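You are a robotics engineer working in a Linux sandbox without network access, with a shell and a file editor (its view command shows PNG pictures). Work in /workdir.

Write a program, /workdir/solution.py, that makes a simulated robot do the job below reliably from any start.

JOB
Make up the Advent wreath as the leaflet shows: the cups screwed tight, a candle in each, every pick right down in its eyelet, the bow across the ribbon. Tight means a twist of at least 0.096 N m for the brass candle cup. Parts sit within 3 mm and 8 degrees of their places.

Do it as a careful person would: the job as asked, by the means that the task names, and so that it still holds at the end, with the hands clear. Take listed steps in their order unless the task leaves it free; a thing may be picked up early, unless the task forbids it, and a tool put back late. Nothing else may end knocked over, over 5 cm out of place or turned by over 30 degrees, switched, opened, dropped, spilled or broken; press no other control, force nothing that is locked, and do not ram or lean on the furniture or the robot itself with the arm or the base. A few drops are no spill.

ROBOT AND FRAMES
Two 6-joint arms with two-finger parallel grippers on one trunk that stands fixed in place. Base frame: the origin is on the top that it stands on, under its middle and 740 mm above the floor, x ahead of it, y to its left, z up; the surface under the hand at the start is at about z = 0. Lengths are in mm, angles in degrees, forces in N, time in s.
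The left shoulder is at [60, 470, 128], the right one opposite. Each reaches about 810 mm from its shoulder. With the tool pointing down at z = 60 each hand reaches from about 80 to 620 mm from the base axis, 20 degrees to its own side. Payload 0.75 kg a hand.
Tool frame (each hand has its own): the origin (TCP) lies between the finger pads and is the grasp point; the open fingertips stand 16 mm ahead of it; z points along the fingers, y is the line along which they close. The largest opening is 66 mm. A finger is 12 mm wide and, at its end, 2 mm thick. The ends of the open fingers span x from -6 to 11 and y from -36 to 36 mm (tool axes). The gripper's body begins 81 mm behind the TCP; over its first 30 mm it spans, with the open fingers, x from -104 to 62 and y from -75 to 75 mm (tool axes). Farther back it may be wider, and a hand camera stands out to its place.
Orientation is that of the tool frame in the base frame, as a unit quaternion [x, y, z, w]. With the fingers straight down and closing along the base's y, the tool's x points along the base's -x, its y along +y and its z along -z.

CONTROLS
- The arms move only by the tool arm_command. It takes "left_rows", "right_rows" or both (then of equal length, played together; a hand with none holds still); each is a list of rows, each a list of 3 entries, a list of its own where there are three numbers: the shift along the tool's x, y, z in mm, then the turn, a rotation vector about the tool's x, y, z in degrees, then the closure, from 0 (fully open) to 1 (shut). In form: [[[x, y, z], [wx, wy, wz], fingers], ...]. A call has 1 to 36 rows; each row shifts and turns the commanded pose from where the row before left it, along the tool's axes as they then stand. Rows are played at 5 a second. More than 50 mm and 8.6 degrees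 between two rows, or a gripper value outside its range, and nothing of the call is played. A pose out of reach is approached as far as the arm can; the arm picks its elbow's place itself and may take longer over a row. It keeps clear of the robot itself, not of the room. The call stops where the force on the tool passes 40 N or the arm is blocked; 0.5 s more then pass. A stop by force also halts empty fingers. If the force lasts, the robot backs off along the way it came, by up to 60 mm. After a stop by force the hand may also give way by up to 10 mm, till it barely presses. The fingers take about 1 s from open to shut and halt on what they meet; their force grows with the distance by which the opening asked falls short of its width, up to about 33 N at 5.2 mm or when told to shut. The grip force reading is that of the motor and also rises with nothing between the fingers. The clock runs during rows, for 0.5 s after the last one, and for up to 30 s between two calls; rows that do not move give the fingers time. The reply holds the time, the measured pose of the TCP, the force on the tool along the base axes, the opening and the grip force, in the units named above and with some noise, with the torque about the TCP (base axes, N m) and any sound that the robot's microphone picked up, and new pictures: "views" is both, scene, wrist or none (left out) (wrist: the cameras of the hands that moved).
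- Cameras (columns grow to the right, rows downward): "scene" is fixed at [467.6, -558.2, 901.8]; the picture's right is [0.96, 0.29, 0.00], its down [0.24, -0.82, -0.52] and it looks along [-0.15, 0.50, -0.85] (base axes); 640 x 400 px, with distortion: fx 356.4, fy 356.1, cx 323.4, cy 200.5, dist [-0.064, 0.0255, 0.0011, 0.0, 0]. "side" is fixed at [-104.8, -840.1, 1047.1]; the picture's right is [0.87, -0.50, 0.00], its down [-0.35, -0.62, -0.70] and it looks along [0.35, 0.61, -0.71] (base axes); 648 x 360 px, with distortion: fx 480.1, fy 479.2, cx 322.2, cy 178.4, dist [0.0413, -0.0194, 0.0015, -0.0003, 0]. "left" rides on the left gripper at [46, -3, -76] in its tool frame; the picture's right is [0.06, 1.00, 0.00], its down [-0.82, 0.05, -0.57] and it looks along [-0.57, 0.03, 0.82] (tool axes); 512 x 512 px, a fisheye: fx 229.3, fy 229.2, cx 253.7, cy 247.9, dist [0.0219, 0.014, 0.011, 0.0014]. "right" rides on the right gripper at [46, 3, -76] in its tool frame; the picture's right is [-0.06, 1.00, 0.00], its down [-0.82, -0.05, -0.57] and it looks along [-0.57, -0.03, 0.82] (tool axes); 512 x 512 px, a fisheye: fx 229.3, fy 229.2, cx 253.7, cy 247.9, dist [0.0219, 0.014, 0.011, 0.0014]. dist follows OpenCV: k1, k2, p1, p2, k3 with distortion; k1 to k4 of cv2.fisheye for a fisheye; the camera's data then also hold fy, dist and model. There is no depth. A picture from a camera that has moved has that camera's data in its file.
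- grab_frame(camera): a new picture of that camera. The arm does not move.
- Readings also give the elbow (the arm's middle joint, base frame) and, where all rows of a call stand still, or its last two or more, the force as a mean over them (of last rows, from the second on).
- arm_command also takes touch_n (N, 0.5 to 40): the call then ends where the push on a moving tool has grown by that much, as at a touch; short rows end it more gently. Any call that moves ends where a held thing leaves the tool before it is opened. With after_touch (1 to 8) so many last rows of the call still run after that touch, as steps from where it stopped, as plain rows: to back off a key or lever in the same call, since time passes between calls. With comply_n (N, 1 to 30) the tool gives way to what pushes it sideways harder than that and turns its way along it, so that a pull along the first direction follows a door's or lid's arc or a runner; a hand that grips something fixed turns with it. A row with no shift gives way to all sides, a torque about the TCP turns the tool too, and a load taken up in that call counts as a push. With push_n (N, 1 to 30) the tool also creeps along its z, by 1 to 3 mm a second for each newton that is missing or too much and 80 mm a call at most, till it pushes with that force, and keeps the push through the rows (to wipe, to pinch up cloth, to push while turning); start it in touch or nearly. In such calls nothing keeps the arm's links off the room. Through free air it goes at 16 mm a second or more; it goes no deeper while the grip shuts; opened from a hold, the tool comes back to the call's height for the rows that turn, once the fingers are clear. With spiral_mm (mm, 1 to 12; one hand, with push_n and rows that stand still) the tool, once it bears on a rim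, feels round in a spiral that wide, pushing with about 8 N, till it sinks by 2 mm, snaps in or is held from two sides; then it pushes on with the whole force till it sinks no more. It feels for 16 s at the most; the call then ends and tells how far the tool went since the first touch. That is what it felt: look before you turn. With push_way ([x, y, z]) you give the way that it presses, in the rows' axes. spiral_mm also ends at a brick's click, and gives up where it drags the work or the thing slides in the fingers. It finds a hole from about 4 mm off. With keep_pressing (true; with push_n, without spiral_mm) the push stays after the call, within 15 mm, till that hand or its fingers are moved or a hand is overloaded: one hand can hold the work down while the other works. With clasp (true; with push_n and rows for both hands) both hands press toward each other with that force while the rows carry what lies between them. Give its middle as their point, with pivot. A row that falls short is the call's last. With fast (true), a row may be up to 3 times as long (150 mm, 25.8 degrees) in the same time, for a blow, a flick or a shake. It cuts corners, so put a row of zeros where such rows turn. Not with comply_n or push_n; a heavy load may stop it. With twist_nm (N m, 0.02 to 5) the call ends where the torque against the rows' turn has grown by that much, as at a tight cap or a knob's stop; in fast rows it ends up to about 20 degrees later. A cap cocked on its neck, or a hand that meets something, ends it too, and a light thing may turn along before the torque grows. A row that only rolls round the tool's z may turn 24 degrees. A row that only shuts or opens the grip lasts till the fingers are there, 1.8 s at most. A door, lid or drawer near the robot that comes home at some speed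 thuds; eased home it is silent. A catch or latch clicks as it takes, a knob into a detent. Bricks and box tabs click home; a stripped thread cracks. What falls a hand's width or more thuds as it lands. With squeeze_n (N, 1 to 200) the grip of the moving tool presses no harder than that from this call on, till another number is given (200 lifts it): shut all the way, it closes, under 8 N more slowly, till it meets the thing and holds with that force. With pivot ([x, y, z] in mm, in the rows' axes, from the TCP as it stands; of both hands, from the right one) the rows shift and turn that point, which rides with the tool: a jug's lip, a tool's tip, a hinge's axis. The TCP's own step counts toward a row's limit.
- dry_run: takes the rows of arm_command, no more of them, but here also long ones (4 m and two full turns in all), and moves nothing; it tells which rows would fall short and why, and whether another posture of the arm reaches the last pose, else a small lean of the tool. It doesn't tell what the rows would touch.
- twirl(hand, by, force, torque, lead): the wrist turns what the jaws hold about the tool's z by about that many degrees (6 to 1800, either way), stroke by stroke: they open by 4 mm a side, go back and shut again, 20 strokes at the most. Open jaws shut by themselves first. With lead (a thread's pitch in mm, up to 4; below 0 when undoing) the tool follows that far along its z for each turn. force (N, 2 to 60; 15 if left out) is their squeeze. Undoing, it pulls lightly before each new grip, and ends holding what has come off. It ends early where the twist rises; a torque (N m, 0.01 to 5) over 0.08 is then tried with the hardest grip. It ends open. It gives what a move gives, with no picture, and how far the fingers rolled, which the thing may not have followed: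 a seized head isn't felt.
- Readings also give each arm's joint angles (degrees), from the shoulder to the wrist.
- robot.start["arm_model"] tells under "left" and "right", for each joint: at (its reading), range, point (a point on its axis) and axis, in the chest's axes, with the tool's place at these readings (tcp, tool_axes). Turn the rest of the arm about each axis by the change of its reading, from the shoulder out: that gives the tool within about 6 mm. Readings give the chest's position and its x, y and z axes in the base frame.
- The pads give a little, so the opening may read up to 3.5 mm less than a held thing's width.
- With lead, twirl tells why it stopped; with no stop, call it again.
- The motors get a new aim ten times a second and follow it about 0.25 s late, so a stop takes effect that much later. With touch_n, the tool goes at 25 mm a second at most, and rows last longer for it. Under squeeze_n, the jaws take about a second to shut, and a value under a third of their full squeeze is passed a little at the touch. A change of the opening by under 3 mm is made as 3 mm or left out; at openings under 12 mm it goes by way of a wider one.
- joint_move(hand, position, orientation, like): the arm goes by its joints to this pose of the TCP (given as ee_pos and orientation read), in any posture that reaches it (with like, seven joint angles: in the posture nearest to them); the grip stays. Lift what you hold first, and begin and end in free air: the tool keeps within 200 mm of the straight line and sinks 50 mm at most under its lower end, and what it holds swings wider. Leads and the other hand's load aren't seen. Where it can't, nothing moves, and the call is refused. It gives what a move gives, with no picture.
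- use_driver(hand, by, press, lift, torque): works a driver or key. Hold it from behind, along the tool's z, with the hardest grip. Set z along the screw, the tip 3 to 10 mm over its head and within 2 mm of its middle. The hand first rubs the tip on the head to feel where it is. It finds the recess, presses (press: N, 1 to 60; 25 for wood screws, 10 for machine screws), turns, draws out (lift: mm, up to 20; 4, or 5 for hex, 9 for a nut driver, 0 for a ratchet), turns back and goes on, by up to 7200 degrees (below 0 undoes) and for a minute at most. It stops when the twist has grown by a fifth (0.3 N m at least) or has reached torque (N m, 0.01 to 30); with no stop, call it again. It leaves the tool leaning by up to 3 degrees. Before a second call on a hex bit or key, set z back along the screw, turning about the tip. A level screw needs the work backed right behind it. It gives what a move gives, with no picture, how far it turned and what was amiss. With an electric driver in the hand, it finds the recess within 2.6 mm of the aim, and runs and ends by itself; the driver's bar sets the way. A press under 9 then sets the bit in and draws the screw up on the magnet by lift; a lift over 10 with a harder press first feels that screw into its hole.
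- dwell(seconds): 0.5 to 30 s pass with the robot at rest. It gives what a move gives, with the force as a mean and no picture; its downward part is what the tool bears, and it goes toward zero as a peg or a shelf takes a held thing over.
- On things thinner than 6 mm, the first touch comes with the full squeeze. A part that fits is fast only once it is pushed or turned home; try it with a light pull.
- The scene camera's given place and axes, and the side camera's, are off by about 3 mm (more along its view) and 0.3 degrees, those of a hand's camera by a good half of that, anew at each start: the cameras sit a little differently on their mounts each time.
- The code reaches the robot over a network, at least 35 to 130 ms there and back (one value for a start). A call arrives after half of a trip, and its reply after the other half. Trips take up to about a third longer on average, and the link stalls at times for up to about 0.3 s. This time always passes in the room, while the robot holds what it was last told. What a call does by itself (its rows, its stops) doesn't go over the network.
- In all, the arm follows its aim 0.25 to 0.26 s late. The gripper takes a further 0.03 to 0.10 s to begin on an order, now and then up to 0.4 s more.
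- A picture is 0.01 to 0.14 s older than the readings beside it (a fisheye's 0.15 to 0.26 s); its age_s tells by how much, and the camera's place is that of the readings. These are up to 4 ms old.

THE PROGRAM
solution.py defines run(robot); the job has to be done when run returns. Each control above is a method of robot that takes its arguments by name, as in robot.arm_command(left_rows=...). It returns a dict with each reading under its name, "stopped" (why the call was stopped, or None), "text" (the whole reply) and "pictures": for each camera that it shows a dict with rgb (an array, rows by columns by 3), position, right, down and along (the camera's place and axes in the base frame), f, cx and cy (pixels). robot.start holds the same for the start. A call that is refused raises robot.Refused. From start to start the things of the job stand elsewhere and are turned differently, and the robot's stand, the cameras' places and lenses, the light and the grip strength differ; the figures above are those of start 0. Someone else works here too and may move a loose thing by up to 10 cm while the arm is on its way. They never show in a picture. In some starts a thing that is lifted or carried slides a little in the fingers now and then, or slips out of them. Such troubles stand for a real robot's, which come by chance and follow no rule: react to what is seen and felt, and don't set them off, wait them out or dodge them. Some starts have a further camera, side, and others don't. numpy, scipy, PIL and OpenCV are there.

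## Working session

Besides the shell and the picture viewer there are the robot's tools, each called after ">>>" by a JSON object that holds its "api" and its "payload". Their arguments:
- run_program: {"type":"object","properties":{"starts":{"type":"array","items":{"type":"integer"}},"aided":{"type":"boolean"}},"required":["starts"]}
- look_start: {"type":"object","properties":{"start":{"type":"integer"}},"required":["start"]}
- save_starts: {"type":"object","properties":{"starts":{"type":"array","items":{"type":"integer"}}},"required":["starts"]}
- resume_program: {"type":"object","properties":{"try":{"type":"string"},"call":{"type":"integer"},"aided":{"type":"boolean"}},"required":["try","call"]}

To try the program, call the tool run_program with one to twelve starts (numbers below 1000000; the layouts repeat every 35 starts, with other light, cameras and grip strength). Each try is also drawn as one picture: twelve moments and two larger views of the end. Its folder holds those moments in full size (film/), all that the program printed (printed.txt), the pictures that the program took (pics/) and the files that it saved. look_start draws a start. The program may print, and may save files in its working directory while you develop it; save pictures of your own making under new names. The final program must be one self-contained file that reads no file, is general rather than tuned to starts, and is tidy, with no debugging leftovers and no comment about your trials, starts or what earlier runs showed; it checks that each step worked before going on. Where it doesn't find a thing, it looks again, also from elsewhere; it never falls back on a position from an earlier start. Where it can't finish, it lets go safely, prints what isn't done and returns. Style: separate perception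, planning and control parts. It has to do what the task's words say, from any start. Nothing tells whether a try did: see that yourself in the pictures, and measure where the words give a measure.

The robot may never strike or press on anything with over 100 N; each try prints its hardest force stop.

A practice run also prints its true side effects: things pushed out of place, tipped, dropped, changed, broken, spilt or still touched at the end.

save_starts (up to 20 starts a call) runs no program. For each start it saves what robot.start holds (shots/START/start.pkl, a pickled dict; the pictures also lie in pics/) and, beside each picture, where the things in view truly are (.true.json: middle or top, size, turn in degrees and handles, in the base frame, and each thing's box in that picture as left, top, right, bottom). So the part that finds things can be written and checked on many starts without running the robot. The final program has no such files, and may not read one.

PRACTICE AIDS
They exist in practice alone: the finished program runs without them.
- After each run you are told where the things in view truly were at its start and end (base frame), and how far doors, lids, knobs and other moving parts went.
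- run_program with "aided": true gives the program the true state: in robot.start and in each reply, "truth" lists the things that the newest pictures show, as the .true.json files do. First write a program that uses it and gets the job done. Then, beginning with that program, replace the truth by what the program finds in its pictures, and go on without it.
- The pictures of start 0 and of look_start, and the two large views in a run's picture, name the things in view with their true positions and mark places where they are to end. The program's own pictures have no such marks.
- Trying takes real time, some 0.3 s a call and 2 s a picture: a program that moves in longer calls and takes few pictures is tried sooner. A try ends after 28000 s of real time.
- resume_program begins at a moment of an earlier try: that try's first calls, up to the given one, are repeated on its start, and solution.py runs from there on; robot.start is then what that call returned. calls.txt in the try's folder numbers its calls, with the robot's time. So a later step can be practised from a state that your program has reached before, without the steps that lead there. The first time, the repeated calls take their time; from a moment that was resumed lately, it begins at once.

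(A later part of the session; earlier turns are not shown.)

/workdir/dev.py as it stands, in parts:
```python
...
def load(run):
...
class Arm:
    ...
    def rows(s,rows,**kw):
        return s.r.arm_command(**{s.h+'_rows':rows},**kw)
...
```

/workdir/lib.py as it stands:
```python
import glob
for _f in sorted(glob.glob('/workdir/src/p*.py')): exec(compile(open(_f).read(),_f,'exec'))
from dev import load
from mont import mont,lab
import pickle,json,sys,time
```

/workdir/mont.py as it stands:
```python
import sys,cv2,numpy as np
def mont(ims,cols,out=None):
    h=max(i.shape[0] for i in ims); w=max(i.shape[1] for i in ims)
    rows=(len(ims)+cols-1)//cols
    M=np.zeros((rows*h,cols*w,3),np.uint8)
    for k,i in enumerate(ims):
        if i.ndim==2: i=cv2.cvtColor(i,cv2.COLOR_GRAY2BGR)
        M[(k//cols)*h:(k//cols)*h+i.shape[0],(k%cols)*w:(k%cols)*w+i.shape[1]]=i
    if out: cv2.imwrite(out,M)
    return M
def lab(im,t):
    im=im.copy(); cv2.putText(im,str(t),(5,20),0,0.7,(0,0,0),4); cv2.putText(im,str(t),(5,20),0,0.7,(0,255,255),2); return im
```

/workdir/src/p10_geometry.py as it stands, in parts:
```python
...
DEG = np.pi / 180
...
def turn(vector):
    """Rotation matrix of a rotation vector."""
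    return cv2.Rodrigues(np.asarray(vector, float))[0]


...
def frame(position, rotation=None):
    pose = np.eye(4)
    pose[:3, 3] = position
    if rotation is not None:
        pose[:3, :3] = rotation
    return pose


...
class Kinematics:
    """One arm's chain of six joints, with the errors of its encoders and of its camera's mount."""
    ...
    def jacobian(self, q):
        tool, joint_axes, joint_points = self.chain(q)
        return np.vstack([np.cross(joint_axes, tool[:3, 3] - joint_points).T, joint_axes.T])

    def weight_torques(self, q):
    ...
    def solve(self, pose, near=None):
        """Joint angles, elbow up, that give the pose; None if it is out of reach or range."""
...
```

View /workdir/v/a.png

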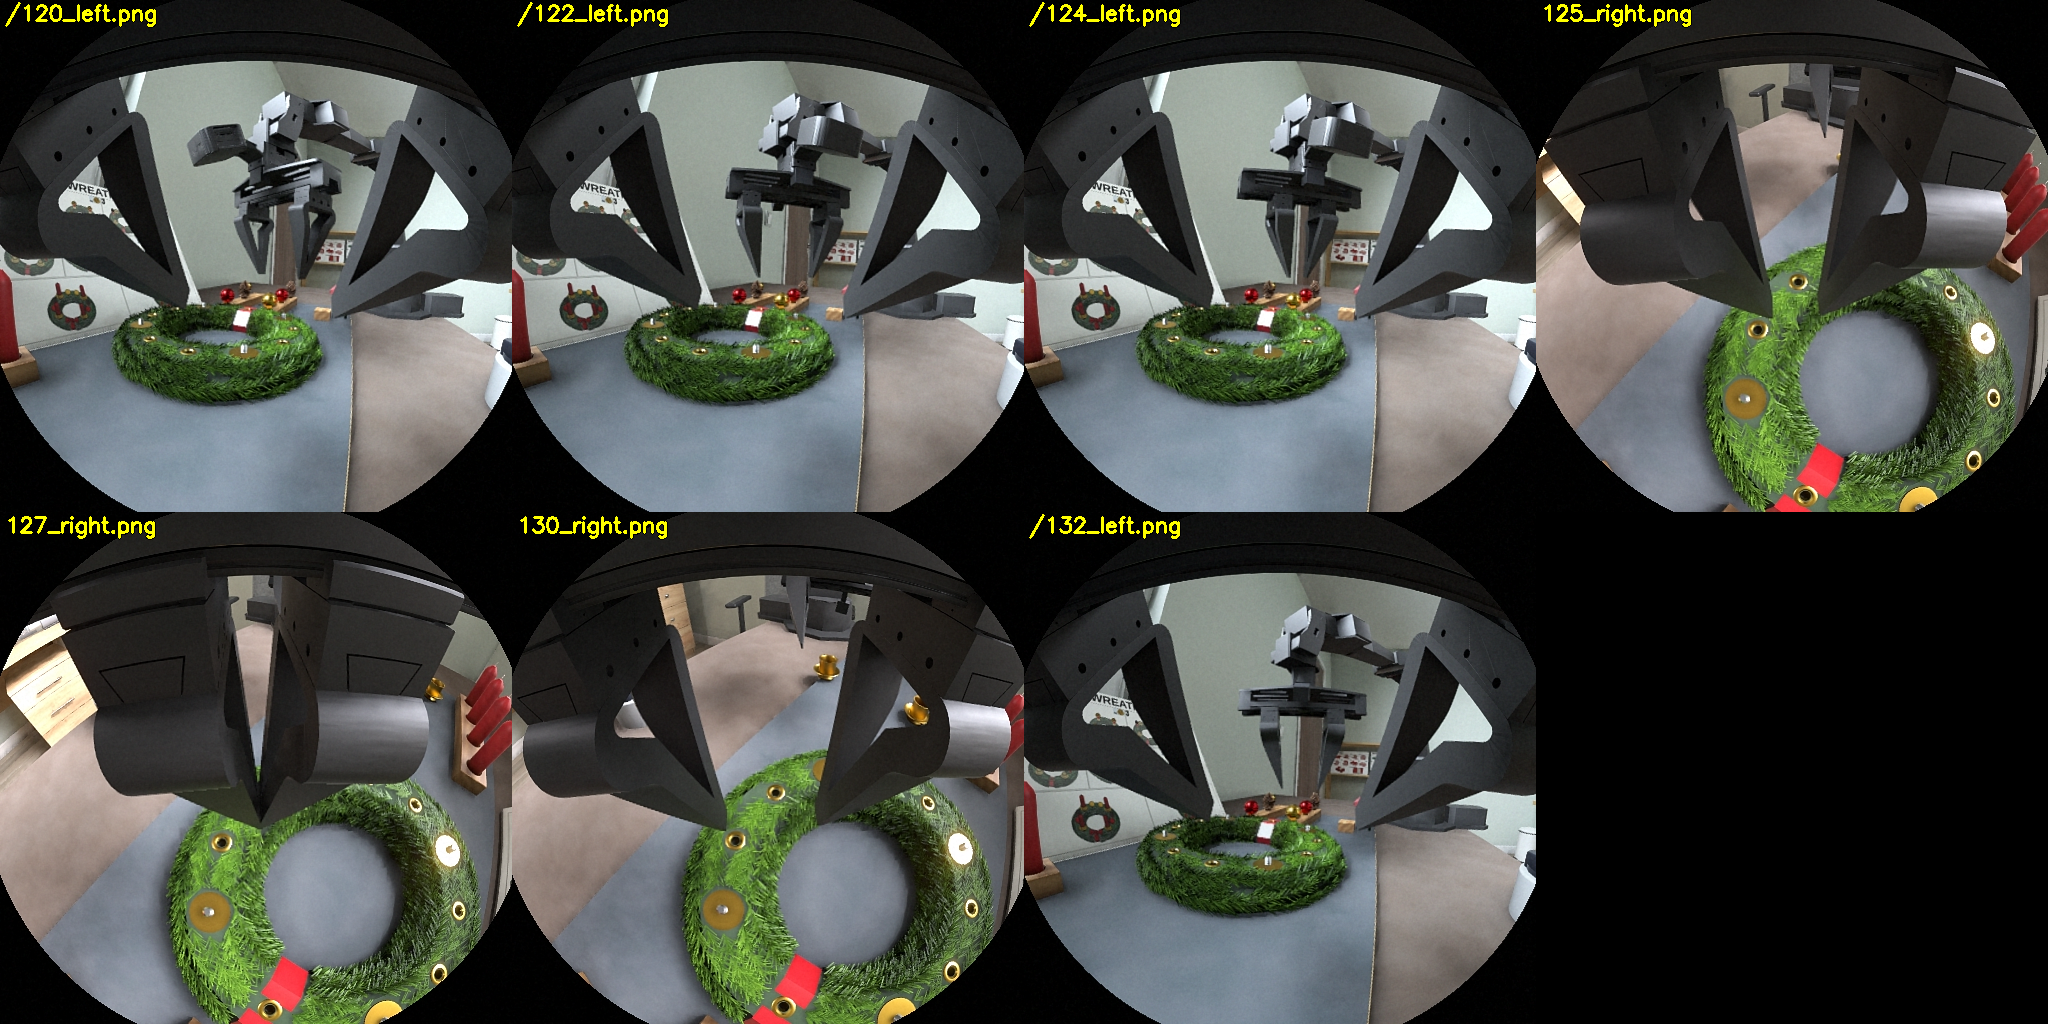

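```bash
cd /workdir; cat > t3.py <<'E'
from lib import *
import lib
np.set_printoptions(precision=2,suppress=True,linewidth=200)
# leads
for run in ['005_start0','005_start12','005_start5','006_start0','006_start1']:
    L=load(run); st=L[0][3]; h='right'; K=Kinematics(st,h); T=K.tool.copy(); qc=K.home.copy(); rows=[]; qprev=K.home.copy(); head=np.zeros(6); play=qc.copy()
    dl=np.array([.3,.55,.48,.15,.1,.25])*DEG
    for n,name,kw,d in L[1:]:
        if h+'_rows' not in kw: continue
        if run.startswith('006') and n>70: break
        p0=play.copy(); run_=np.zeros(6)
        for t,w,g in kw[h+'_rows']:
            T=T@frame(t,turn(np.array(w)*DEG)); q_=K.solve(T,qc)
            if q_ is not None: qc=q_
            new=np.clip(play,qc-dl,qc+dl); hh=np.where(new!=play,np.sign(new-play),head); run_=np.where(hh==head,run_,0)+abs(new-play); head=hh; play=new
        q=np.radians(d[h+'_joint angles'])[K.JOINTS]
        rows.append((qc-q,head.copy(),run_,K.weight_torques(q),q,K.jacobian(q)))
    print(run,len(rows))
    for j in range(6):
        R=[r for r in rows if r[2][j]>0.5*DEG]
        y=np.array([r[0][j] for r in R])/DEG; s=np.array([r[1][j] for r in R]); tq=np.array([r[3][j] for r in R]); tq0=tq-tq.mean(); q=np.array([r[4][j] for r in R])
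        out=''
        for nm,A in (('b,d',[s*0+1,s]),('+sag',[s*0+1,s,tq0]),('+ld',[s*0+1,s,tq0,s*(abs(tq)-abs(tq).mean())]),('q',[s*0+1,s,q-q.mean()])):
            A=np.array(A).T; x=np.linalg.lstsq(A,y,rcond=1e-4)[0]; out+=' | %s %s %.2f'%(nm,x,np.std(y-A@x))
        print('  j',j,len(R),out)
E
python3 t3.py
```

```text
005_start0 61
  j 0 25  | b,d [0.04 0.29] 0.12 | +sag [0.04 0.29 0.  ] 0.12 | +ld [0.04 0.29 0.   0.  ] 0.12 | q [ 0.04  0.31 -0.32] 0.11
  j 1 27  | b,d [-0.12  0.51] 0.27 | +sag [-0.14  0.66 -0.22] 0.18 | +ld [-0.2   0.64 -0.19  0.09] 0.17 | q [-0.14  0.66 -1.09] 0.19
  j 2 28  | b,d [-0.    0.36] 0.30 | +sag [-0.    0.36 -0.17] 0.30 | +ld [ 0.01  0.36 -0.18 -0.39] 0.30 | q [-0.    0.42 -0.27] 0.29
  j 3 19  | b,d [0.03 0.19] 0.18 | +sag [0.03 0.19 0.15] 0.18 | +ld [ 0.01  0.19 -0.15 -1.43] 0.16 | q [ 0.03  0.21 -0.28] 0.18
  j 4 27  | b,d [-0.09  0.05] 0.26 | +sag [-0.09  0.02 -0.31] 0.26 | +ld [-0.14 -0.01 -0.65 -0.61] 0.25 | q [-0.09  0.01  0.15] 0.25
  j 5 26  | b,d [-0.06  0.34] 0.21 | +sag [-0.06  0.34 18.36] 0.21 | +ld [ -0.06   0.34  10.72 -71.11] 0.21 | q [-0.06  0.35 -0.04] 0.21
005_start12 61
  j 0 26  | b,d [-0.02  0.28] 0.11 | +sag [-0.02  0.28  0.  ] 0.11 | +ld [-0.02  0.28  0.    0.  ] 0.11 | q [-0.02  0.31 -0.62] 0.10
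  j 1 27  | b,d [-0.21  0.48] 0.24 | +sag [-0.23  0.62 -0.2 ] 0.16 | +ld [-0.28  0.6  -0.17  0.08] 0.15 | q [-0.23  0.62 -0.98] 0.17
  j 2 28  | b,d [-0.03  0.26] 0.32 | +sag [-0.03  0.27 -0.24] 0.32 | +ld [ 0.02  0.28 -0.32 -2.04] 0.27 | q [-0.02  0.37 -0.43] 0.30
  j 3 19  | b,d [0.26 0.19] 0.28 | +sag [0.25 0.21 0.81] 0.26 | +ld [ 0.23  0.2   0.35 -2.16] 0.24 | q [ 0.24  0.29 -1.02] 0.23
  j 4 27  | b,d [-0.04  0.07] 0.24 | +sag [-0.05  0.14  0.68] 0.23 | +ld [-0.04  0.14  0.73  0.1 ] 0.23 | q [-0.05  0.13 -0.26] 0.23
  j 5 25  | b,d [-0.05  0.33] 0.26 | +sag [-0.05  0.33 24.13] 0.26 | +ld [ -0.05   0.33  14.54 -66.8 ] 0.26 | q [-0.05  0.31  0.05] 0.26
005_start5 61
  j 0 26  | b,d [0.09 0.23] 0.20 | +sag [0.09 0.23 0.  ] 0.20 | +ld [0.09 0.23 0.   0.  ] 0.20 | q [ 0.11  0.31 -1.65] 0.14
  j 1 26  | b,d [0.17 0.54] 0.20 | +sag [ 0.16  0.62 -0.12] 0.16 | +ld [ 0.12  0.61 -0.1   0.07] 0.15 | q [ 0.16  0.62 -0.6 ] 0.16
  j 2 28  | b,d [-0.47  0.51] 0.20 | +sag [-0.47  0.53 -0.68] 0.19 | +ld [-0.49  0.53 -0.66  0.7 ] 0.18 | q [-0.47  0.46  0.25] 0.19
  j 3 19  | b,d [-0.4   0.15] 0.39 | +sag [-0.41  0.2   1.89] 0.33 | +ld [-0.42  0.2   1.71 -0.85] 0.33 | q [-0.42  0.3  -1.53] 0.30
  j 4 28  | b,d [0.11 0.14] 0.19 | +sag [ 0.11  0.13 -0.09] 0.19 | +ld [ 0.09  0.12 -0.16 -0.27] 0.19 | q [0.12 0.1  0.16] 0.19
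  j 5 26  | b,d [0.18 0.34] 0.40 | +sag [  0.18   0.37 239.24] 0.37 | +ld [   0.19    0.36  143.56 -383.54] 0.34 | q [ 0.18  0.4  -0.19] 0.38
006_start0 50
  j 0 14  | b,d [0.04 0.16] 0.20 | +sag [0.04 0.16 0.  ] 0.20 | +ld [0.04 0.16 0.   0.  ] 0.20 | q [ 0.03  0.23 -0.52] 0.19
  j 1 26  | b,d [-0.19  0.5 ] 0.36 | +sag [-0.21  0.58 -0.25] 0.20 | +ld [-0.23  0.58 -0.26  0.06] 0.19 | q [-0.21  0.58 -1.27] 0.20
  j 2 28  | b,d [0.12 0.27] 0.38 | +sag [0.11 0.29 1.19] 0.36 | +ld [ 0.08  0.31  1.98 -2.12] 0.32 | q [ 0.08  0.37 -0.85] 0.29
  j 3 8  | b,d [-0.18  0.17] 0.16 | +sag [-0.18  0.18  0.21] 0.16 | +ld [-0.18  0.33  2.23  2.44] 0.14 | q [-0.18  0.21 -0.2 ] 0.16
  j 4 25  | b,d [-0.13  0.11] 0.28 | +sag [-0.14  0.09 -0.78] 0.27 | +ld [-0.07  0.16  0.91  1.74] 0.27 | q [-0.14  0.1   0.15] 0.28
  j 5 19  | b,d [0.19 0.34] 0.25 | +sag [0.19 0.34 0.9 ] 0.25 | +ld [ 0.21  0.34  0.6  -2.39] 0.25 | q [ 0.19  0.34 -0.03] 0.25
006_start1 50
  j 0 12  | b,d [0.1 0.2] 0.22 | +sag [0.1 0.2 0. ] 0.22 | +ld [0.1 0.2 0.  0. ] 0.22 | q [ 0.06  0.44 -1.35] 0.15
  j 1 27  | b,d [-0.13  0.55] 0.32 | +sag [-0.14  0.59 -0.16] 0.25 | +ld [-0.16  0.6  -0.18  0.06] 0.24 | q [-0.14  0.6  -0.81] 0.25
  j 2 27  | b,d [-0.06  0.51] 0.38 | +sag [-0.06  0.52  0.39] 0.38 | +ld [-0.05  0.52  0.23  0.32] 0.38 | q [-0.08  0.57 -0.51] 0.35
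  j 3 7  | b,d [-0.07 -0.05] 0.32 | +sag [-0.07 -0.08 -0.33] 0.32 | +ld [-0.06  0.13  2.23  3.5 ] 0.28 | q [-0.07 -0.11  0.33] 0.31
  j 4 26  | b,d [0.04 0.14] 0.31 | +sag [ 0.03  0.12 -0.77] 0.30 | +ld [-0.07  0.02 -3.24 -2.52] 0.29 | q [0.03 0.12 0.21] 0.31
  j 5 19  | b,d [0.06 0.18] 0.35 | +sag [0.07 0.19 1.41] 0.35 | +ld [ 0.08  0.19  1.19 -1.35] 0.35 | q [0.06 0.17 0.04] 0.35
```

```bash
cd /workdir; ls; wc -l src/*.py
```

```text
__pycache__
a1.py
a2.py
a3.py
a4.py
a5.py
a6.py
build.py
cal.pkl
dev.py
devhooks.py
e1.py
kin.py
lib.py
mont.py
pics
ringfit.py
runs
shots
solution.py
src
start0
t1.py
t2.py
t3.py
tab.py
up.py
v
   11 src/p00_head.py
  206 src/p10_geometry.py
   19 src/p20_model.py
  176 src/p30_view.py
  148 src/p60_control.py
   51 src/p70_cell.py
  611 total
```

```bash
cd /workdir; cat src/p00_head.py src/p10_geometry.py src/p20_model.py
```

```text
"""Make up the Advent wreath: cups, pine cones, gold baubles, red baubles, bow, candles.

Lengths are in mm, angles in radians, poses are 4 x 4 matrices in the base frame.
"""
import itertools

import cv2
import numpy as np
from scipy.optimize import least_squares
from scipy.spatial.transform import Rotation

# ======================================================================================
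# Geometry
# ======================================================================================

DEG = np.pi / 180
X, Y, UP = np.eye(3)


def unit(v):
    v = np.asarray(v, float)
    return v / np.maximum(np.linalg.norm(v, axis=-1, keepdims=True), 1e-9)


def cross(a, b):
    return np.array([a[1] * b[2] - a[2] * b[1], a[2] * b[0] - a[0] * b[2], a[0] * b[1] - a[1] * b[0]])


def norm(v):
    return float(np.linalg.norm(v))


def wrap(angle):
    return (angle + np.pi) % (2 * np.pi) - np.pi


def between(a, b):
    """Angle between two directions."""
    return float(np.arccos(np.clip(unit(a) @ unit(b), -1, 1)))


def level(angle):
    """Horizontal direction of that bearing."""
    return np.array([np.cos(angle), np.sin(angle), 0.0])


def bearing(v):
    return float(np.arctan2(v[1], v[0]))


def turn(vector):
    """Rotation matrix of a rotation vector."""
    return cv2.Rodrigues(np.asarray(vector, float))[0]


def turn_vector(rotation):
    return Rotation.from_matrix(rotation).as_rotvec()


def swing(a, b):
    """Shortest rotation that takes direction a to direction b."""
    axis = cross(a, b)
    return turn(unit(axis if norm(axis) > 1e-9 else cross(a, (0.6, 0.64, 0.48))) * between(a, b))


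def frame(position, rotation=None):
    pose = np.eye(4)
    pose[:3, 3] = position
    if rotation is not None:
        pose[:3, :3] = rotation
    return pose


def axes(z, x):
    """Rotation with that z axis and its x axis nearest to the given one."""
    z = unit(z)
    y = unit(cross(z, x))
    return np.column_stack([cross(y, z), y, z])


def inverse(pose):
    return frame(-pose[:3, :3].T @ pose[:3, 3], pose[:3, :3].T)


def place(pose, points):
    return np.asarray(points, float) @ pose[:3, :3].T + pose[:3, 3]


def shifted(pose, shift):
    return frame(pose[:3, 3] + shift, pose[:3, :3])


def nudged(pose, step):
    """The pose shifted by step[:3] and turned about its own origin by step[3:], in base axes."""
    return frame(pose[:3, 3] + step[:3], turn(step[3:]) @ pose[:3, :3])


def difference(start, end):
    return np.r_[end[:3, 3] - start[:3, 3], turn_vector(end[:3, :3] @ start[:3, :3].T)]


class Lens:
    """Projection of a fisheye camera."""

    def __init__(self, picture):
        self.focal = np.array([picture["f"], picture["fy"]])
        self.centre = np.array([picture["cx"], picture["cy"]])
        self.k = np.array(picture["dist"], float)

    def _stretch(self, angle):
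        a2 = angle * angle
        return 1 + a2 * (self.k[0] + a2 * (self.k[1] + a2 * (self.k[2] + a2 * self.k[3])))

    def pixels(self, points):
        radius = np.hypot(points[..., 0], points[..., 1]) + 1e-9
        angle = np.arctan2(radius, points[..., 2])
        return points[..., :2] * (angle * self._stretch(angle) / radius)[..., None] * self.focal + self.centre

    def rays(self, pixels):
        flat = (np.asarray(pixels, float) - self.centre) / self.focal
        radius = np.linalg.norm(flat, axis=-1) + 1e-9
        angle = radius
        for _ in range(10):
            angle = radius / self._stretch(angle)
        return np.concatenate([flat * (np.sin(angle) / radius)[..., None], np.cos(angle)[..., None]], -1)


class Kinematics:
    """One arm's chain of six joints, with the errors of its encoders and of its camera's mount."""

    JOINTS = [0, 1, 3, 4, 5, 6]
    # Joint offsets, sag of four joints for each N m of weight, camera shift, camera turn.
    ERROR_SPREAD = np.r_[np.array([1.5, 1.5, 1.5, 3, 3, 3, 0.06, 0.15, 0.5, 0.5]) * DEG, [2.0] * 3, [0.2 * DEG] * 3]

    def __init__(self, start, name):
        model = start["arm_model"][name]
        chest = frame(start["chest position"])
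        self.home = np.radians(model["at"])[self.JOINTS]
        self.limits = np.radians(model["range"])[self.JOINTS]
        self.points = place(chest, model["point"])[self.JOINTS]
        self.axes = unit(model["axis"])[self.JOINTS]
        self.tool = chest @ frame(model["tcp"], Rotation.from_matrix(np.transpose(model["tool_axes"])).as_matrix())
        self.shoulder = self.points[1]
        picture = start["pictures"][name]
        view = np.column_stack([picture["right"], picture["down"], picture["along"]])
        self.nominal_mount = inverse(self.tool) @ frame(picture["position"], Rotation.from_matrix(view).as_matrix())
        self.lens = Lens(picture)
        self.errors = np.zeros(len(self.ERROR_SPREAD))

    def chain(self, q):
        """Tool pose, joint axes and joint points at the joint angles q."""
        rotation, shift = np.eye(3), np.zeros(3)
        joint_axes, joint_points = np.empty((6, 3)), np.empty((6, 3))
        for j, angle in enumerate(q - self.home):
            joint_axes[j], joint_points[j] = rotation @ self.axes[j], rotation @ self.points[j] + shift
            rotation = rotation @ turn(self.axes[j] * angle)
            shift = joint_points[j] - rotation @ self.points[j]
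        return frame(shift, rotation) @ self.tool, joint_axes, joint_points

    def forward(self, q):
        return self.chain(q)[0]

    def jacobian(self, q):
        tool, joint_axes, joint_points = self.chain(q)
        return np.vstack([np.cross(joint_axes, tool[:3, 3] - joint_points).T, joint_axes.T])

    def weight_torques(self, q):
        tool, joint_axes, points = self.chain(q)
        hand = 0.55 * points[4] + 0.45 * tool[:3, 3] - 15 * tool[:3, 0]
        links = ((1, 0.8, (points[1] + points[2]) / 2), (3, 0.7, (points[2] + points[4]) / 2), (5, 0.75, hand))
        torques = np.zeros(6)
        for last, mass, centre in links:
            lever = centre - points[:last + 1]
            axis = joint_axes[:last + 1]
            torques[:last + 1] -= 9.81e-3 * mass * (axis[:, 0] * lever[:, 1] - axis[:, 1] * lever[:, 0])
        return torques

    def joint_errors(self, torques, errors=None):
        errors = self.errors if errors is None else errors
        return errors[:6] + np.r_[0, errors[6:10], 0] * torques

    def mount(self, errors=None):
        errors = self.errors if errors is None else errors
        return nudged(self.nominal_mount, errors[10:16])

    def solve(self, pose, near=None):
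        """Joint angles, elbow up, that give the pose; None if it is out of reach or range."""
        upper, fore = self.points[2] - self.shoulder, self.points[4] - self.points[2]
        reach = place(pose @ inverse(self.tool), self.points[4]) - self.shoulder
        a, b, d = norm(upper), norm(fore), norm(reach)
        if not abs(a - b) + 1 < d < a + b - 1:
            return None
        outward = level(bearing(upper + fore))
        rise = np.arctan2(reach[2], np.hypot(*reach[:2]))
        lift = [rise + np.arccos((a * a + d * d - b * b) / (2 * a * d)) - np.arctan2(upper[2], upper @ outward),
                rise - np.arccos((b * b + d * d - a * a) / (2 * b * d)) - np.arctan2(fore[2], fore @ outward)]
        raising = np.sign(self.axes[1:3] @ cross(outward, UP))
        arm = np.array([wrap(bearing(reach) - bearing(outward)) * np.sign(self.axes[0, 2]),
                        lift[0] * raising[0], (lift[1] - lift[0]) * raising[1]])
        carried = turn(self.axes[0] * arm[0]) @ turn(self.axes[1] * arm[1]) @ turn(self.axes[2] * arm[2])
        roll, pitch, spin = self.axes[3:]
        bend = np.arctan2(cross(roll, spin) @ pitch, roll @ spin)
        basis = np.column_stack([roll, pitch, cross(roll, pitch)])
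        m = basis.T @ carried.T @ pose[:3, :3] @ self.tool[:3, :3].T @ turn(pitch * bend) @ basis
        side = np.sign(bend)
        wrist = np.array([np.arctan2(side * m[1, 0], -side * m[2, 0]), side * np.arccos(np.clip(m[0, 0], -1, 1)) - bend,
                          np.arctan2(side * m[0, 1], side * m[0, 2])])
        q = wrap(self.home + np.r_[arm, wrist])
        if near is not None:
            q = near + wrap(q - near)
        return q if np.all((q > self.limits[:, 0]) & (q < self.limits[:, 1])) else None

    def margin(self, q):
        """Smallest distance of a joint from its limits, from a straight elbow or from a straight wrist."""
        return min(np.min(q - self.limits[:, 0]), np.min(self.limits[:, 1] - q), q[2] - 22 * DEG, q[4] - 12 * DEG)


# ======================================================================================
# What the leaflet and the parts look like
# ======================================================================================

MAT_Z = 12.0
RING_Z = 49.3
RING_RADIUS = 95.0
# Bearings from the ribbon: four discs with a stud each, then seven eyelets.
SEAT_ANGLES = np.array([45, 135, 225, 315, 0, 75, 105, 165, 195, 255, 285]) * DEG
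SEAT_RADII = np.array([14.5] * 4 + [8.3] * 7)


def seat_points(ring):
    """The seats' middles for a ring given as x, y and the ribbon's bearing."""
    angles = SEAT_ANGLES + ring[2]
    return np.column_stack([ring[0] + RING_RADIUS * np.cos(angles), ring[1] + RING_RADIUS * np.sin(angles),
                            np.full(len(angles), RING_Z)])
```

```bash
cd /workdir; cat src/p30_view.py src/p60_control.py src/p70_cell.py
```

```text
# ======================================================================================
# Perception: pictures
# ======================================================================================

def ramp(values, middle, width):
    return np.clip((values - middle) / width, -1, 1)


class View:
    """A hand camera's picture with the arm's state at that moment."""

    def __init__(self, kin, picture, reading, opening, balance):
        self.kin, self.reading, self.opening = kin, reading, opening
        self.torques = kin.weight_torques(reading)
        self.rgb = cv2.GaussianBlur(picture["rgb"].astype(np.float32), (0, 0), 0.7) * balance
        logs = np.log(self.rgb + 8)
        self.warmth, self.yellowness = logs[..., 0] - logs[..., 1], logs[..., 1] - logs[..., 2]
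        self.hidden = self._own_gripper()
        self.update()

    def _own_gripper(self):
        dark = (cv2.GaussianBlur(self.rgb.max(2), (0, 0), 2) < 75) & (cv2.GaussianBlur(self.warmth, (0, 0), 2) > -0.08)
        dark = cv2.dilate(cv2.morphologyEx(dark.astype(np.uint8), cv2.MORPH_OPEN, np.ones((13, 13))), np.ones((5, 5)))
        rows, columns = np.indices(dark.shape)
        dark[np.hypot(columns - self.kin.lens.centre[0], rows - self.kin.lens.centre[1]) > 250] = 1
        return dark

    def camera(self, errors=None):
        return self.kin.forward(self.reading + self.kin.joint_errors(self.torques, errors)) @ self.kin.mount(errors)

    def update(self):
        self.pose = self.camera()

    def project(self, points, pose=None):
        pose = self.pose if pose is None else pose
        return self.kin.lens.pixels((np.asarray(points) - pose[:3, 3]) @ pose[:3, :3])

    def rays(self, pixels):
        return self.kin.lens.rays(pixels) @ self.pose[:3, :3].T

    def on_plane(self, pixels, z):
        rays = self.rays(pixels)
        return self.pose[:3, 3] + rays * ((z - self.pose[2, 3]) / np.minimum(rays[..., 2:], -1e-3))

    def evidence(self, kind):
        """For each pixel, from -1 to 1, how much it looks like that kind of surface; 0 where hidden."""
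        if kind == "fitting":
            score = ramp(self.warmth, -0.08, 0.14)
        elif kind == "green":
            score = ramp(-self.warmth, 0.12, 0.1)
        elif kind == "red":
            score = ramp(self.warmth - self.yellowness, 0.4, 0.25)
        return np.where(self.hidden, 0, score).astype(np.float32)

    def sample(self, image, pixels):
        pixels = pixels.astype(np.float32)
        return cv2.remap(image, pixels[..., 0], pixels[..., 1], cv2.INTER_LINEAR)

    def from_above(self, image, middle, cells, size, z):
        """The image laid onto a level plane: a grid of x (rows) by y (columns) round the middle."""
        steps = np.arange(-cells, cells + 1) * size
        x, y = np.meshgrid(middle[0] + steps, middle[1] + steps, indexing="ij")
        return self.sample(image, self.project(np.stack([x, y, np.full_like(x, z)], -1)))


def white_balance(rgb):
    """Gains that give the blue-grey work mat its usual colour."""
    pixels = cv2.GaussianBlur(rgb.astype(np.float32), (0, 0), 2)[::3, ::3].reshape(-1, 3)
    pixels = pixels[(pixels.min(1) > 60) & (pixels.max(1) < 1.35 * pixels.min(1))]
    blueness = pixels[:, 2] / pixels[:, 0]
    mat = np.median(pixels[blueness > np.percentile(blueness, 95) - 0.06], axis=0)
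    return (np.array([0.93, 1.0, 1.08]) * mat[1] / mat).astype(np.float32)


# ======================================================================================
# Perception: the ring
# ======================================================================================

def band_kernel(inside, outside, size):
    """Filter that answers 1 where a band of radii is positive and the bands round it are negative."""
    cells = int(outside[-1][1] / size) + 1
    radius = np.hypot(*np.mgrid[-cells:cells + 1, -cells:cells + 1]) * size
    within = (radius >= inside[0]) & (radius < inside[1])
    around = sum((radius >= a) & (radius < b) for a, b in outside)
    return (within / within.sum() - around / around.sum()).astype(np.float32) / 2


def find_ring_middle(views):
    """Rough middle of the green ring, or None."""
    middle, cells, size = (350.0, 0.0), 110, 4.0
    green = sum(view.from_above(view.evidence("green"), middle, cells, size, 40) for view in views) / len(views)
    answer = cv2.filter2D(green, -1, band_kernel((72, 120), ((0, 45), (145, 165)), size), borderType=cv2.BORDER_CONSTANT)
    best = np.unravel_index(answer.argmax(), answer.shape)
    return np.array(middle) + (np.array(best) - cells) * size if answer.max() > 0.15 else None


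def match_ring(view, ring, seats, slack, turns, scales=(1.0,)):
    """Best match of the free seats and the ribbon near a guess: score, ring and scale."""
    size = 1.5
    reach, cells = int(slack / size), int((slack + 122 * max(scales)) / size) + 2
    fittings = view.from_above(view.evidence("fitting"), ring, cells, size, RING_Z)
    answers = []
    for radius in (14, 8):
        answer = np.maximum(cv2.filter2D(fittings, -1, band_kernel((0, radius), ((radius + 1, radius + 5),), size)), 0) ** 2
        answers.append(cv2.GaussianBlur(cv2.dilate(answer, np.ones((3, 3))), (0, 0), 1.2))
    red = 0.4 * cv2.blur(np.maximum(view.from_above(view.evidence("red"), ring, cells, size, RING_Z), 0), (7, 7))
    marks = [(answers[int(k >= 4)], RING_RADIUS, SEAT_ANGLES[k]) for k in seats] + [(red, r, 0.0) for r in (80, 110)]
    best = (-1.0, ring, 1.0)
    for angle, scale in itertools.product(ring[2] + np.asarray(turns), scales):
        total = 0
        for answer, radius, offset in marks:
            i, j = np.round(cells + scale * radius * level(angle + offset)[:2] / size).astype(int)
            total = total + answer[i - reach:i + reach + 1, j - reach:j + reach + 1]
        if total.max() > best[0]:
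            shift = (np.array(np.unravel_index(total.argmax(), total.shape)) - reach) * size
            best = (float(total.max()), np.r_[ring[:2] + shift, angle], scale)
    return best


def measure_seat(view, fittings, point, radius):
    """Pixel of the middle of a round fitting that lies within some mm of the point, or None."""
    spokes = np.array([level(a) for a in np.arange(32) * np.pi / 16])
    radii = radius + np.arange(-4, 4.01, 0.25)
    design = np.column_stack([spokes[:, :2], np.ones(32)])
    point = np.array(point)
    for _ in range(3):
        pixels = view.project(point + spokes[:, None] * radii[None, :, None])
        profiles = view.sample(fittings, pixels)
        sums = np.cumsum(profiles, axis=1)
        last = np.minimum(sums.argmax(1), len(radii) - 2)
        good = (2 * sums.max(1) - sums[:, -1] > 8) & (last > 1) & (last < len(radii) - 3) & (profiles != 0).all(1)
        if good.sum() < 10:
            return None
        before, after = profiles[np.arange(32), last], profiles[np.arange(32), last + 1]
        edges = radii[last] + 0.25 * np.clip(before / np.maximum(before - after, 1e-3), 0, 1) - radius
        weights = good.astype(float)
        for _ in range(6):
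            fit = np.linalg.solve((design.T * weights) @ design + np.diag([0.01, 0.01, 0.5]), (design.T * weights) @ edges)
            weights = good / (1 + ((edges - design @ fit) / 0.4) ** 2)
        point[:2] += fit[:2]
    return view.project(point) if weights.sum() > 15 and abs(fit[2]) < 2 else None


def measure_seats(view, ring, seats, scale=1.0):
    """Pixels of those seats that are seen clearly near the guess."""
    fittings, found = view.evidence("fitting"), {}
    points = seat_points(ring)
    points[:, :2] = ring[:2] + scale * (points[:, :2] - ring[:2])
    for k in seats:
        pixel = measure_seat(view, fittings, points[k], SEAT_RADII[k] * scale)
        if pixel is not None:
            found[k] = pixel
    return found


def calibrate(sightings, ring):
    """Fit the arms' errors and the ring's place to sightings of its seats; returns the ring and the misfit."""
    kins = list({id(view.kin): view.kin for view, _ in sightings}.values())
    count = len(Kinematics.ERROR_SPREAD)

    def misfit(values):
        points = seat_points(values[:3] * (1, 1, DEG))
        errors = {id(kin): values[3 + i * count:3 + (i + 1) * count] * kin.ERROR_SPREAD for i, kin in enumerate(kins)}
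        gaps = [view.project(points[list(found)], view.camera(errors[id(view.kin)])) - list(found.values())
                for view, found in sightings]
        return np.r_[np.concatenate(gaps).ravel() / 1.2, values[3:]]

    guess = np.concatenate([ring / (1, 1, DEG)] + [kin.errors / kin.ERROR_SPREAD for kin in kins])
    fit = least_squares(misfit, guess, loss="soft_l1", max_nfev=25, ftol=1e-4, diff_step=None)
    for i, kin in enumerate(kins):
        kin.errors = fit.x[3 + i * count:3 + (i + 1) * count] * kin.ERROR_SPREAD
    for view, _ in sightings:
        view.update()
    return fit.x[:3] * (1, 1, DEG), 1.2 * float(np.sqrt(np.mean(fit.fun[:-count * len(kins)] ** 2)))


# ======================================================================================
# Control
# ======================================================================================

class Trouble(Exception):
    """A step did not work."""


class Hand:
    """Moves one arm through true poses, making up for its encoder errors and its joints' friction.

    A joint only follows once its command leads by the width of a dead band. That width and the
    command's bias are tracked for each joint and are added to every row.
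    """

    OPEN = 66.0
    STIFFNESS = np.array([45.0, 180.0, 140.0, 12.0, 35.0, 8.0])  # N m per radian

    def __init__(self, robot, name):
        self.robot, self.name = robot, name
        self.kin = Kinematics(robot.start, name)
        self.closure = 0.0
        self.read(robot.start)
        self.aim = self.reading.copy()
        self.heading = np.zeros(6)
        self.lead = np.column_stack([np.zeros(6), np.array([0.3, 0.5, 0.45, 0.2, 0.12, 0.3]) * DEG])
        self.lead_spread = np.tile(np.diag([0.3 * DEG, 0.12 * DEG]) ** 2, (6, 1, 1))

    def read(self, reply):
        angles = np.radians(reply[self.name + "_joint angles"])[Kinematics.JOINTS]
        gap = np.array(reply[self.name + "_ee_pos"]) - self.kin.forward(angles)[:3, 3]
        angles[:3] += np.clip(np.linalg.lstsq(self.kin.jacobian(angles)[:3, :3], gap, rcond=0.05)[0], -0.05 * DEG, 0.05 * DEG)
        self.reading = angles
        self.torques = self.kin.weight_torques(angles)
        self.opening = reply[self.name + "_opening"]
        self.force = np.array(reply.get(self.name + "_mean force", reply[self.name + "_force"]))
        self.reply = reply

    @property
    def q(self):
        return self.reading + self.kin.joint_errors(self.torques)

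    @property
    def pose(self):
        return self.kin.forward(self.q)

    def to_reading(self, q):
        return q - self.kin.joint_errors(self.kin.weight_torques(q))

    def _rows(self, aims):
        """Rows that lead the commanded pose through these joint angles."""
        rows, last, before = [], self.kin.forward(self.aim), self.aim
        for aim in aims:
            whole = difference(last, self.kin.forward(aim))
            parts = int(max(norm(whole[:3]) / 46, norm(whole[3:]) / (8.2 * DEG))) + 1
            for k in range(1, parts + 1):
                angles = before + (aim - before) * k / parts
                pose = self.kin.forward(angles)
                step = inverse(last) @ pose
                rows.append((angles, [step[:3, 3].tolist(), (turn_vector(step[:3, :3]) / DEG).tolist(), self.closure]))
                last = pose
            before = aim
        return rows

    def command(self, aims, **options):
        """Play the aims; returns why the robot stopped, or None."""
        rows = self._rows(aims)
        for first in range(0, len(rows), 36):
            batch = rows[first:first + 36]
            self.read(self.robot.arm_command(**{self.name + "_rows": [row for _, row in batch]}, **options))
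            self.aim = batch[-1][0]
            if self.reply["stopped"]:
                self.lose_aim()
                return self.reply["stopped"]
        return None

    def lose_aim(self):
        self.aim = self.reading.copy()
        self.heading[:] = 0
        self.lead[:, 0] = 0
        self.lead_spread[:, 0, :] = self.lead_spread[:, :, 0] = 0
        self.lead_spread[:, 0, 0] = (0.5 * DEG) ** 2

    def follow(self, path, free=True, rest=1, **options):
        """Go through a list of true joint angles. In free air the dead bands are measured on the way."""
        start = last = self.reading
        aims, run = [], np.zeros(6)
        for q in path:
            target = self.to_reading(q)
            moving = np.abs(target - last) > 0.06 * DEG
            heading = np.where(moving, np.sign(target - last), self.heading)
            run = np.where(heading == self.heading, run, 0) + np.where(moving, np.abs(target - last), 0)
            self.heading, last = heading, np.where(moving, target, last)
            aims.append(last + self.lead[:, 0] + self.heading * self.lead[:, 1])
        stopped = self.command(aims + aims[-1:] * rest, **options)
        if free and not stopped:
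            self._learn(start, run)
        return stopped

    def _learn(self, start, run):
        travel = norm(self.reading - start)
        for j in range(6):
            spread = self.lead_spread[j]
            spread += np.diag([0.15 * DEG, 0.06 * DEG]) ** 2 * min(travel, 1.0) + np.diag([0.02 * DEG, 0.01 * DEG]) ** 2
            lead = self.aim[j] - self.reading[j]
            h = np.array([1.0, self.heading[j]])
            surprise = lead - h @ self.lead[j]
            slid = abs(self.reading[j] - start[j]) > 0.07 * DEG and run[j] > 0
            if slid or surprise * self.heading[j] > 0:
                gain = spread @ h / (h @ spread @ h + (0.05 * DEG) ** 2)
                self.lead[j] += gain * surprise
                self.lead[j, 1] = np.clip(self.lead[j, 1], 0.03 * DEG, 1.5 * DEG)
                spread -= np.outer(gain, h @ spread)

    def line(self, goal, step=25.0):
        """Joint angles along a straight line to the goal."""
        start, q, path = self.pose, self.q, []
        whole = difference(start, goal)
        count = int(max(norm(whole[:3]) / step, norm(whole[3:]) / (7 * DEG))) + 1
        for k in range(1, count + 1):
            q = self.kin.solve(nudged(start, whole * k / count), q)
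            if q is None:
                raise Trouble(f"the {self.name} arm cannot reach that far")
            path.append(q)
        return path

    def arc(self, goal, step=35.0):
        """Joint angles along a straight line in joint space."""
        start = self.q
        length = sum(norm(a[:3, 3] - b[:3, 3]) for a, b in itertools.pairwise(
            [self.kin.forward(start + (goal - start) * k / 4) for k in range(5)]))
        count = int(max(length / step, np.abs(goal - start).max() / (7 * DEG))) + 1
        return [start + (goal - start) * k / count for k in range(1, count + 1)]

    def settle(self, goal, within=0.7, tries=3):
        """Correct until the tool is at the goal; returns the distance left."""
        for _ in range(tries):
            gap = difference(self.pose, goal)
            if norm(gap[:3]) < within and norm(gap[3:]) < 0.6 * DEG:
                break
            self.follow(self.line(goal))
        return norm(difference(self.pose, goal)[:3])

    def grip(self, opening, rows=1, **options):
        self.closure = float(np.clip(1 - opening / self.OPEN, 0, 1))
        self.command([self.aim] * rows, **options)
        return self.opening

class Cell:
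    """The two hands, their cameras and what they know of the ring."""

    def __init__(self, robot):
        self.robot = robot
        self.left, self.right = Hand(robot, "left"), Hand(robot, "right")
        self.balance = {name: white_balance(robot.start["pictures"][name]["rgb"]) for name in ("left", "right")}
        self.ring = None
        self.sightings = []

    def view(self, hand, picture=None):
        picture = picture or self.robot.grab_frame(camera=hand.name)["pictures"][hand.name]
        return View(hand.kin, picture, hand.reading, hand.opening, self.balance[hand.name])

    def sight_ring(self, view, turns):
        seats = range(len(SEAT_ANGLES))
        score, ring, scale = match_ring(view, self.ring, seats, 54, turns, np.arange(0.85, 1.16, 0.03))
        found = measure_seats(view, ring, seats, scale) if score > 1.8 else {}
        if len(found) < 3:
            return False
        self.ring[2] = ring[2] if not self.sightings else self.ring[2]
        self.sightings.append((view, found))
        self.ring, _ = calibrate(self.sightings, self.ring)
        self.sightings[-1] = (view, measure_seats(view, self.ring, seats) or found)
        return True

    def calibrate(self):
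        views = [self.view(hand, self.robot.start["pictures"][hand.name]) for hand in (self.left, self.right)]
        self.ring = np.r_[find_ring_middle(views), 0.0]
        for view in views:
            self.sight_ring(view, np.arange(0, 360, 2) * DEG if not self.sightings else np.arange(-12, 13, 2) * DEG)
        self.park(self.left)
        for hand in (self.right, self.left):
            outward = unit(np.r_[self.ring[:2] - hand.kin.shoulder[:2], 0])
            far = norm(self.ring[:2] - hand.kin.shoulder[:2])
            for back, z, pitch, lean, roll in ((10, 170, 0, 0, 0), (50, 125, 0, 0, 70), (10, 120, 35, 0, 0),
                                               (50, 125, 0, 0, -70), (40, 130, 10, 25, 0), (40, 130, 10, -25, 0)):
                spot = hand.kin.shoulder + outward * min(far - back, 545 + 200 * np.sin(pitch * DEG))
                rotation = turn(outward * lean * DEG) @ turn(cross(outward, UP) * pitch * DEG) @ axes(-UP, -outward) @ turn(UP * roll * DEG)
                q = hand.kin.solve(frame((*spot[:2], z), rotation))
                hand.follow(hand.arc(q), rest=2)
                ok = self.sight_ring(self.view(hand), np.arange(-8, 9, 2) * DEG)
                log(hand.name, ok, len(self.sightings[-1][1]), self.ring[:2], self.ring[2] / DEG, (hand.q - q) / DEG)
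            self.park(hand)
        self.ring, misfit = calibrate(self.sightings, self.ring)
        log('misfit', misfit, self.ring, *[np.r_[h.kin.errors[:10] / DEG, h.kin.errors[10:13]] for h in (self.left, self.right)])

    def park(self, hand):
        side = np.sign(hand.kin.shoulder[1])
        hand.follow(hand.arc(hand.kin.solve(frame((300, 330 * side, 220), axes(-UP, (-1, 0.6 * side, 0))))))
```

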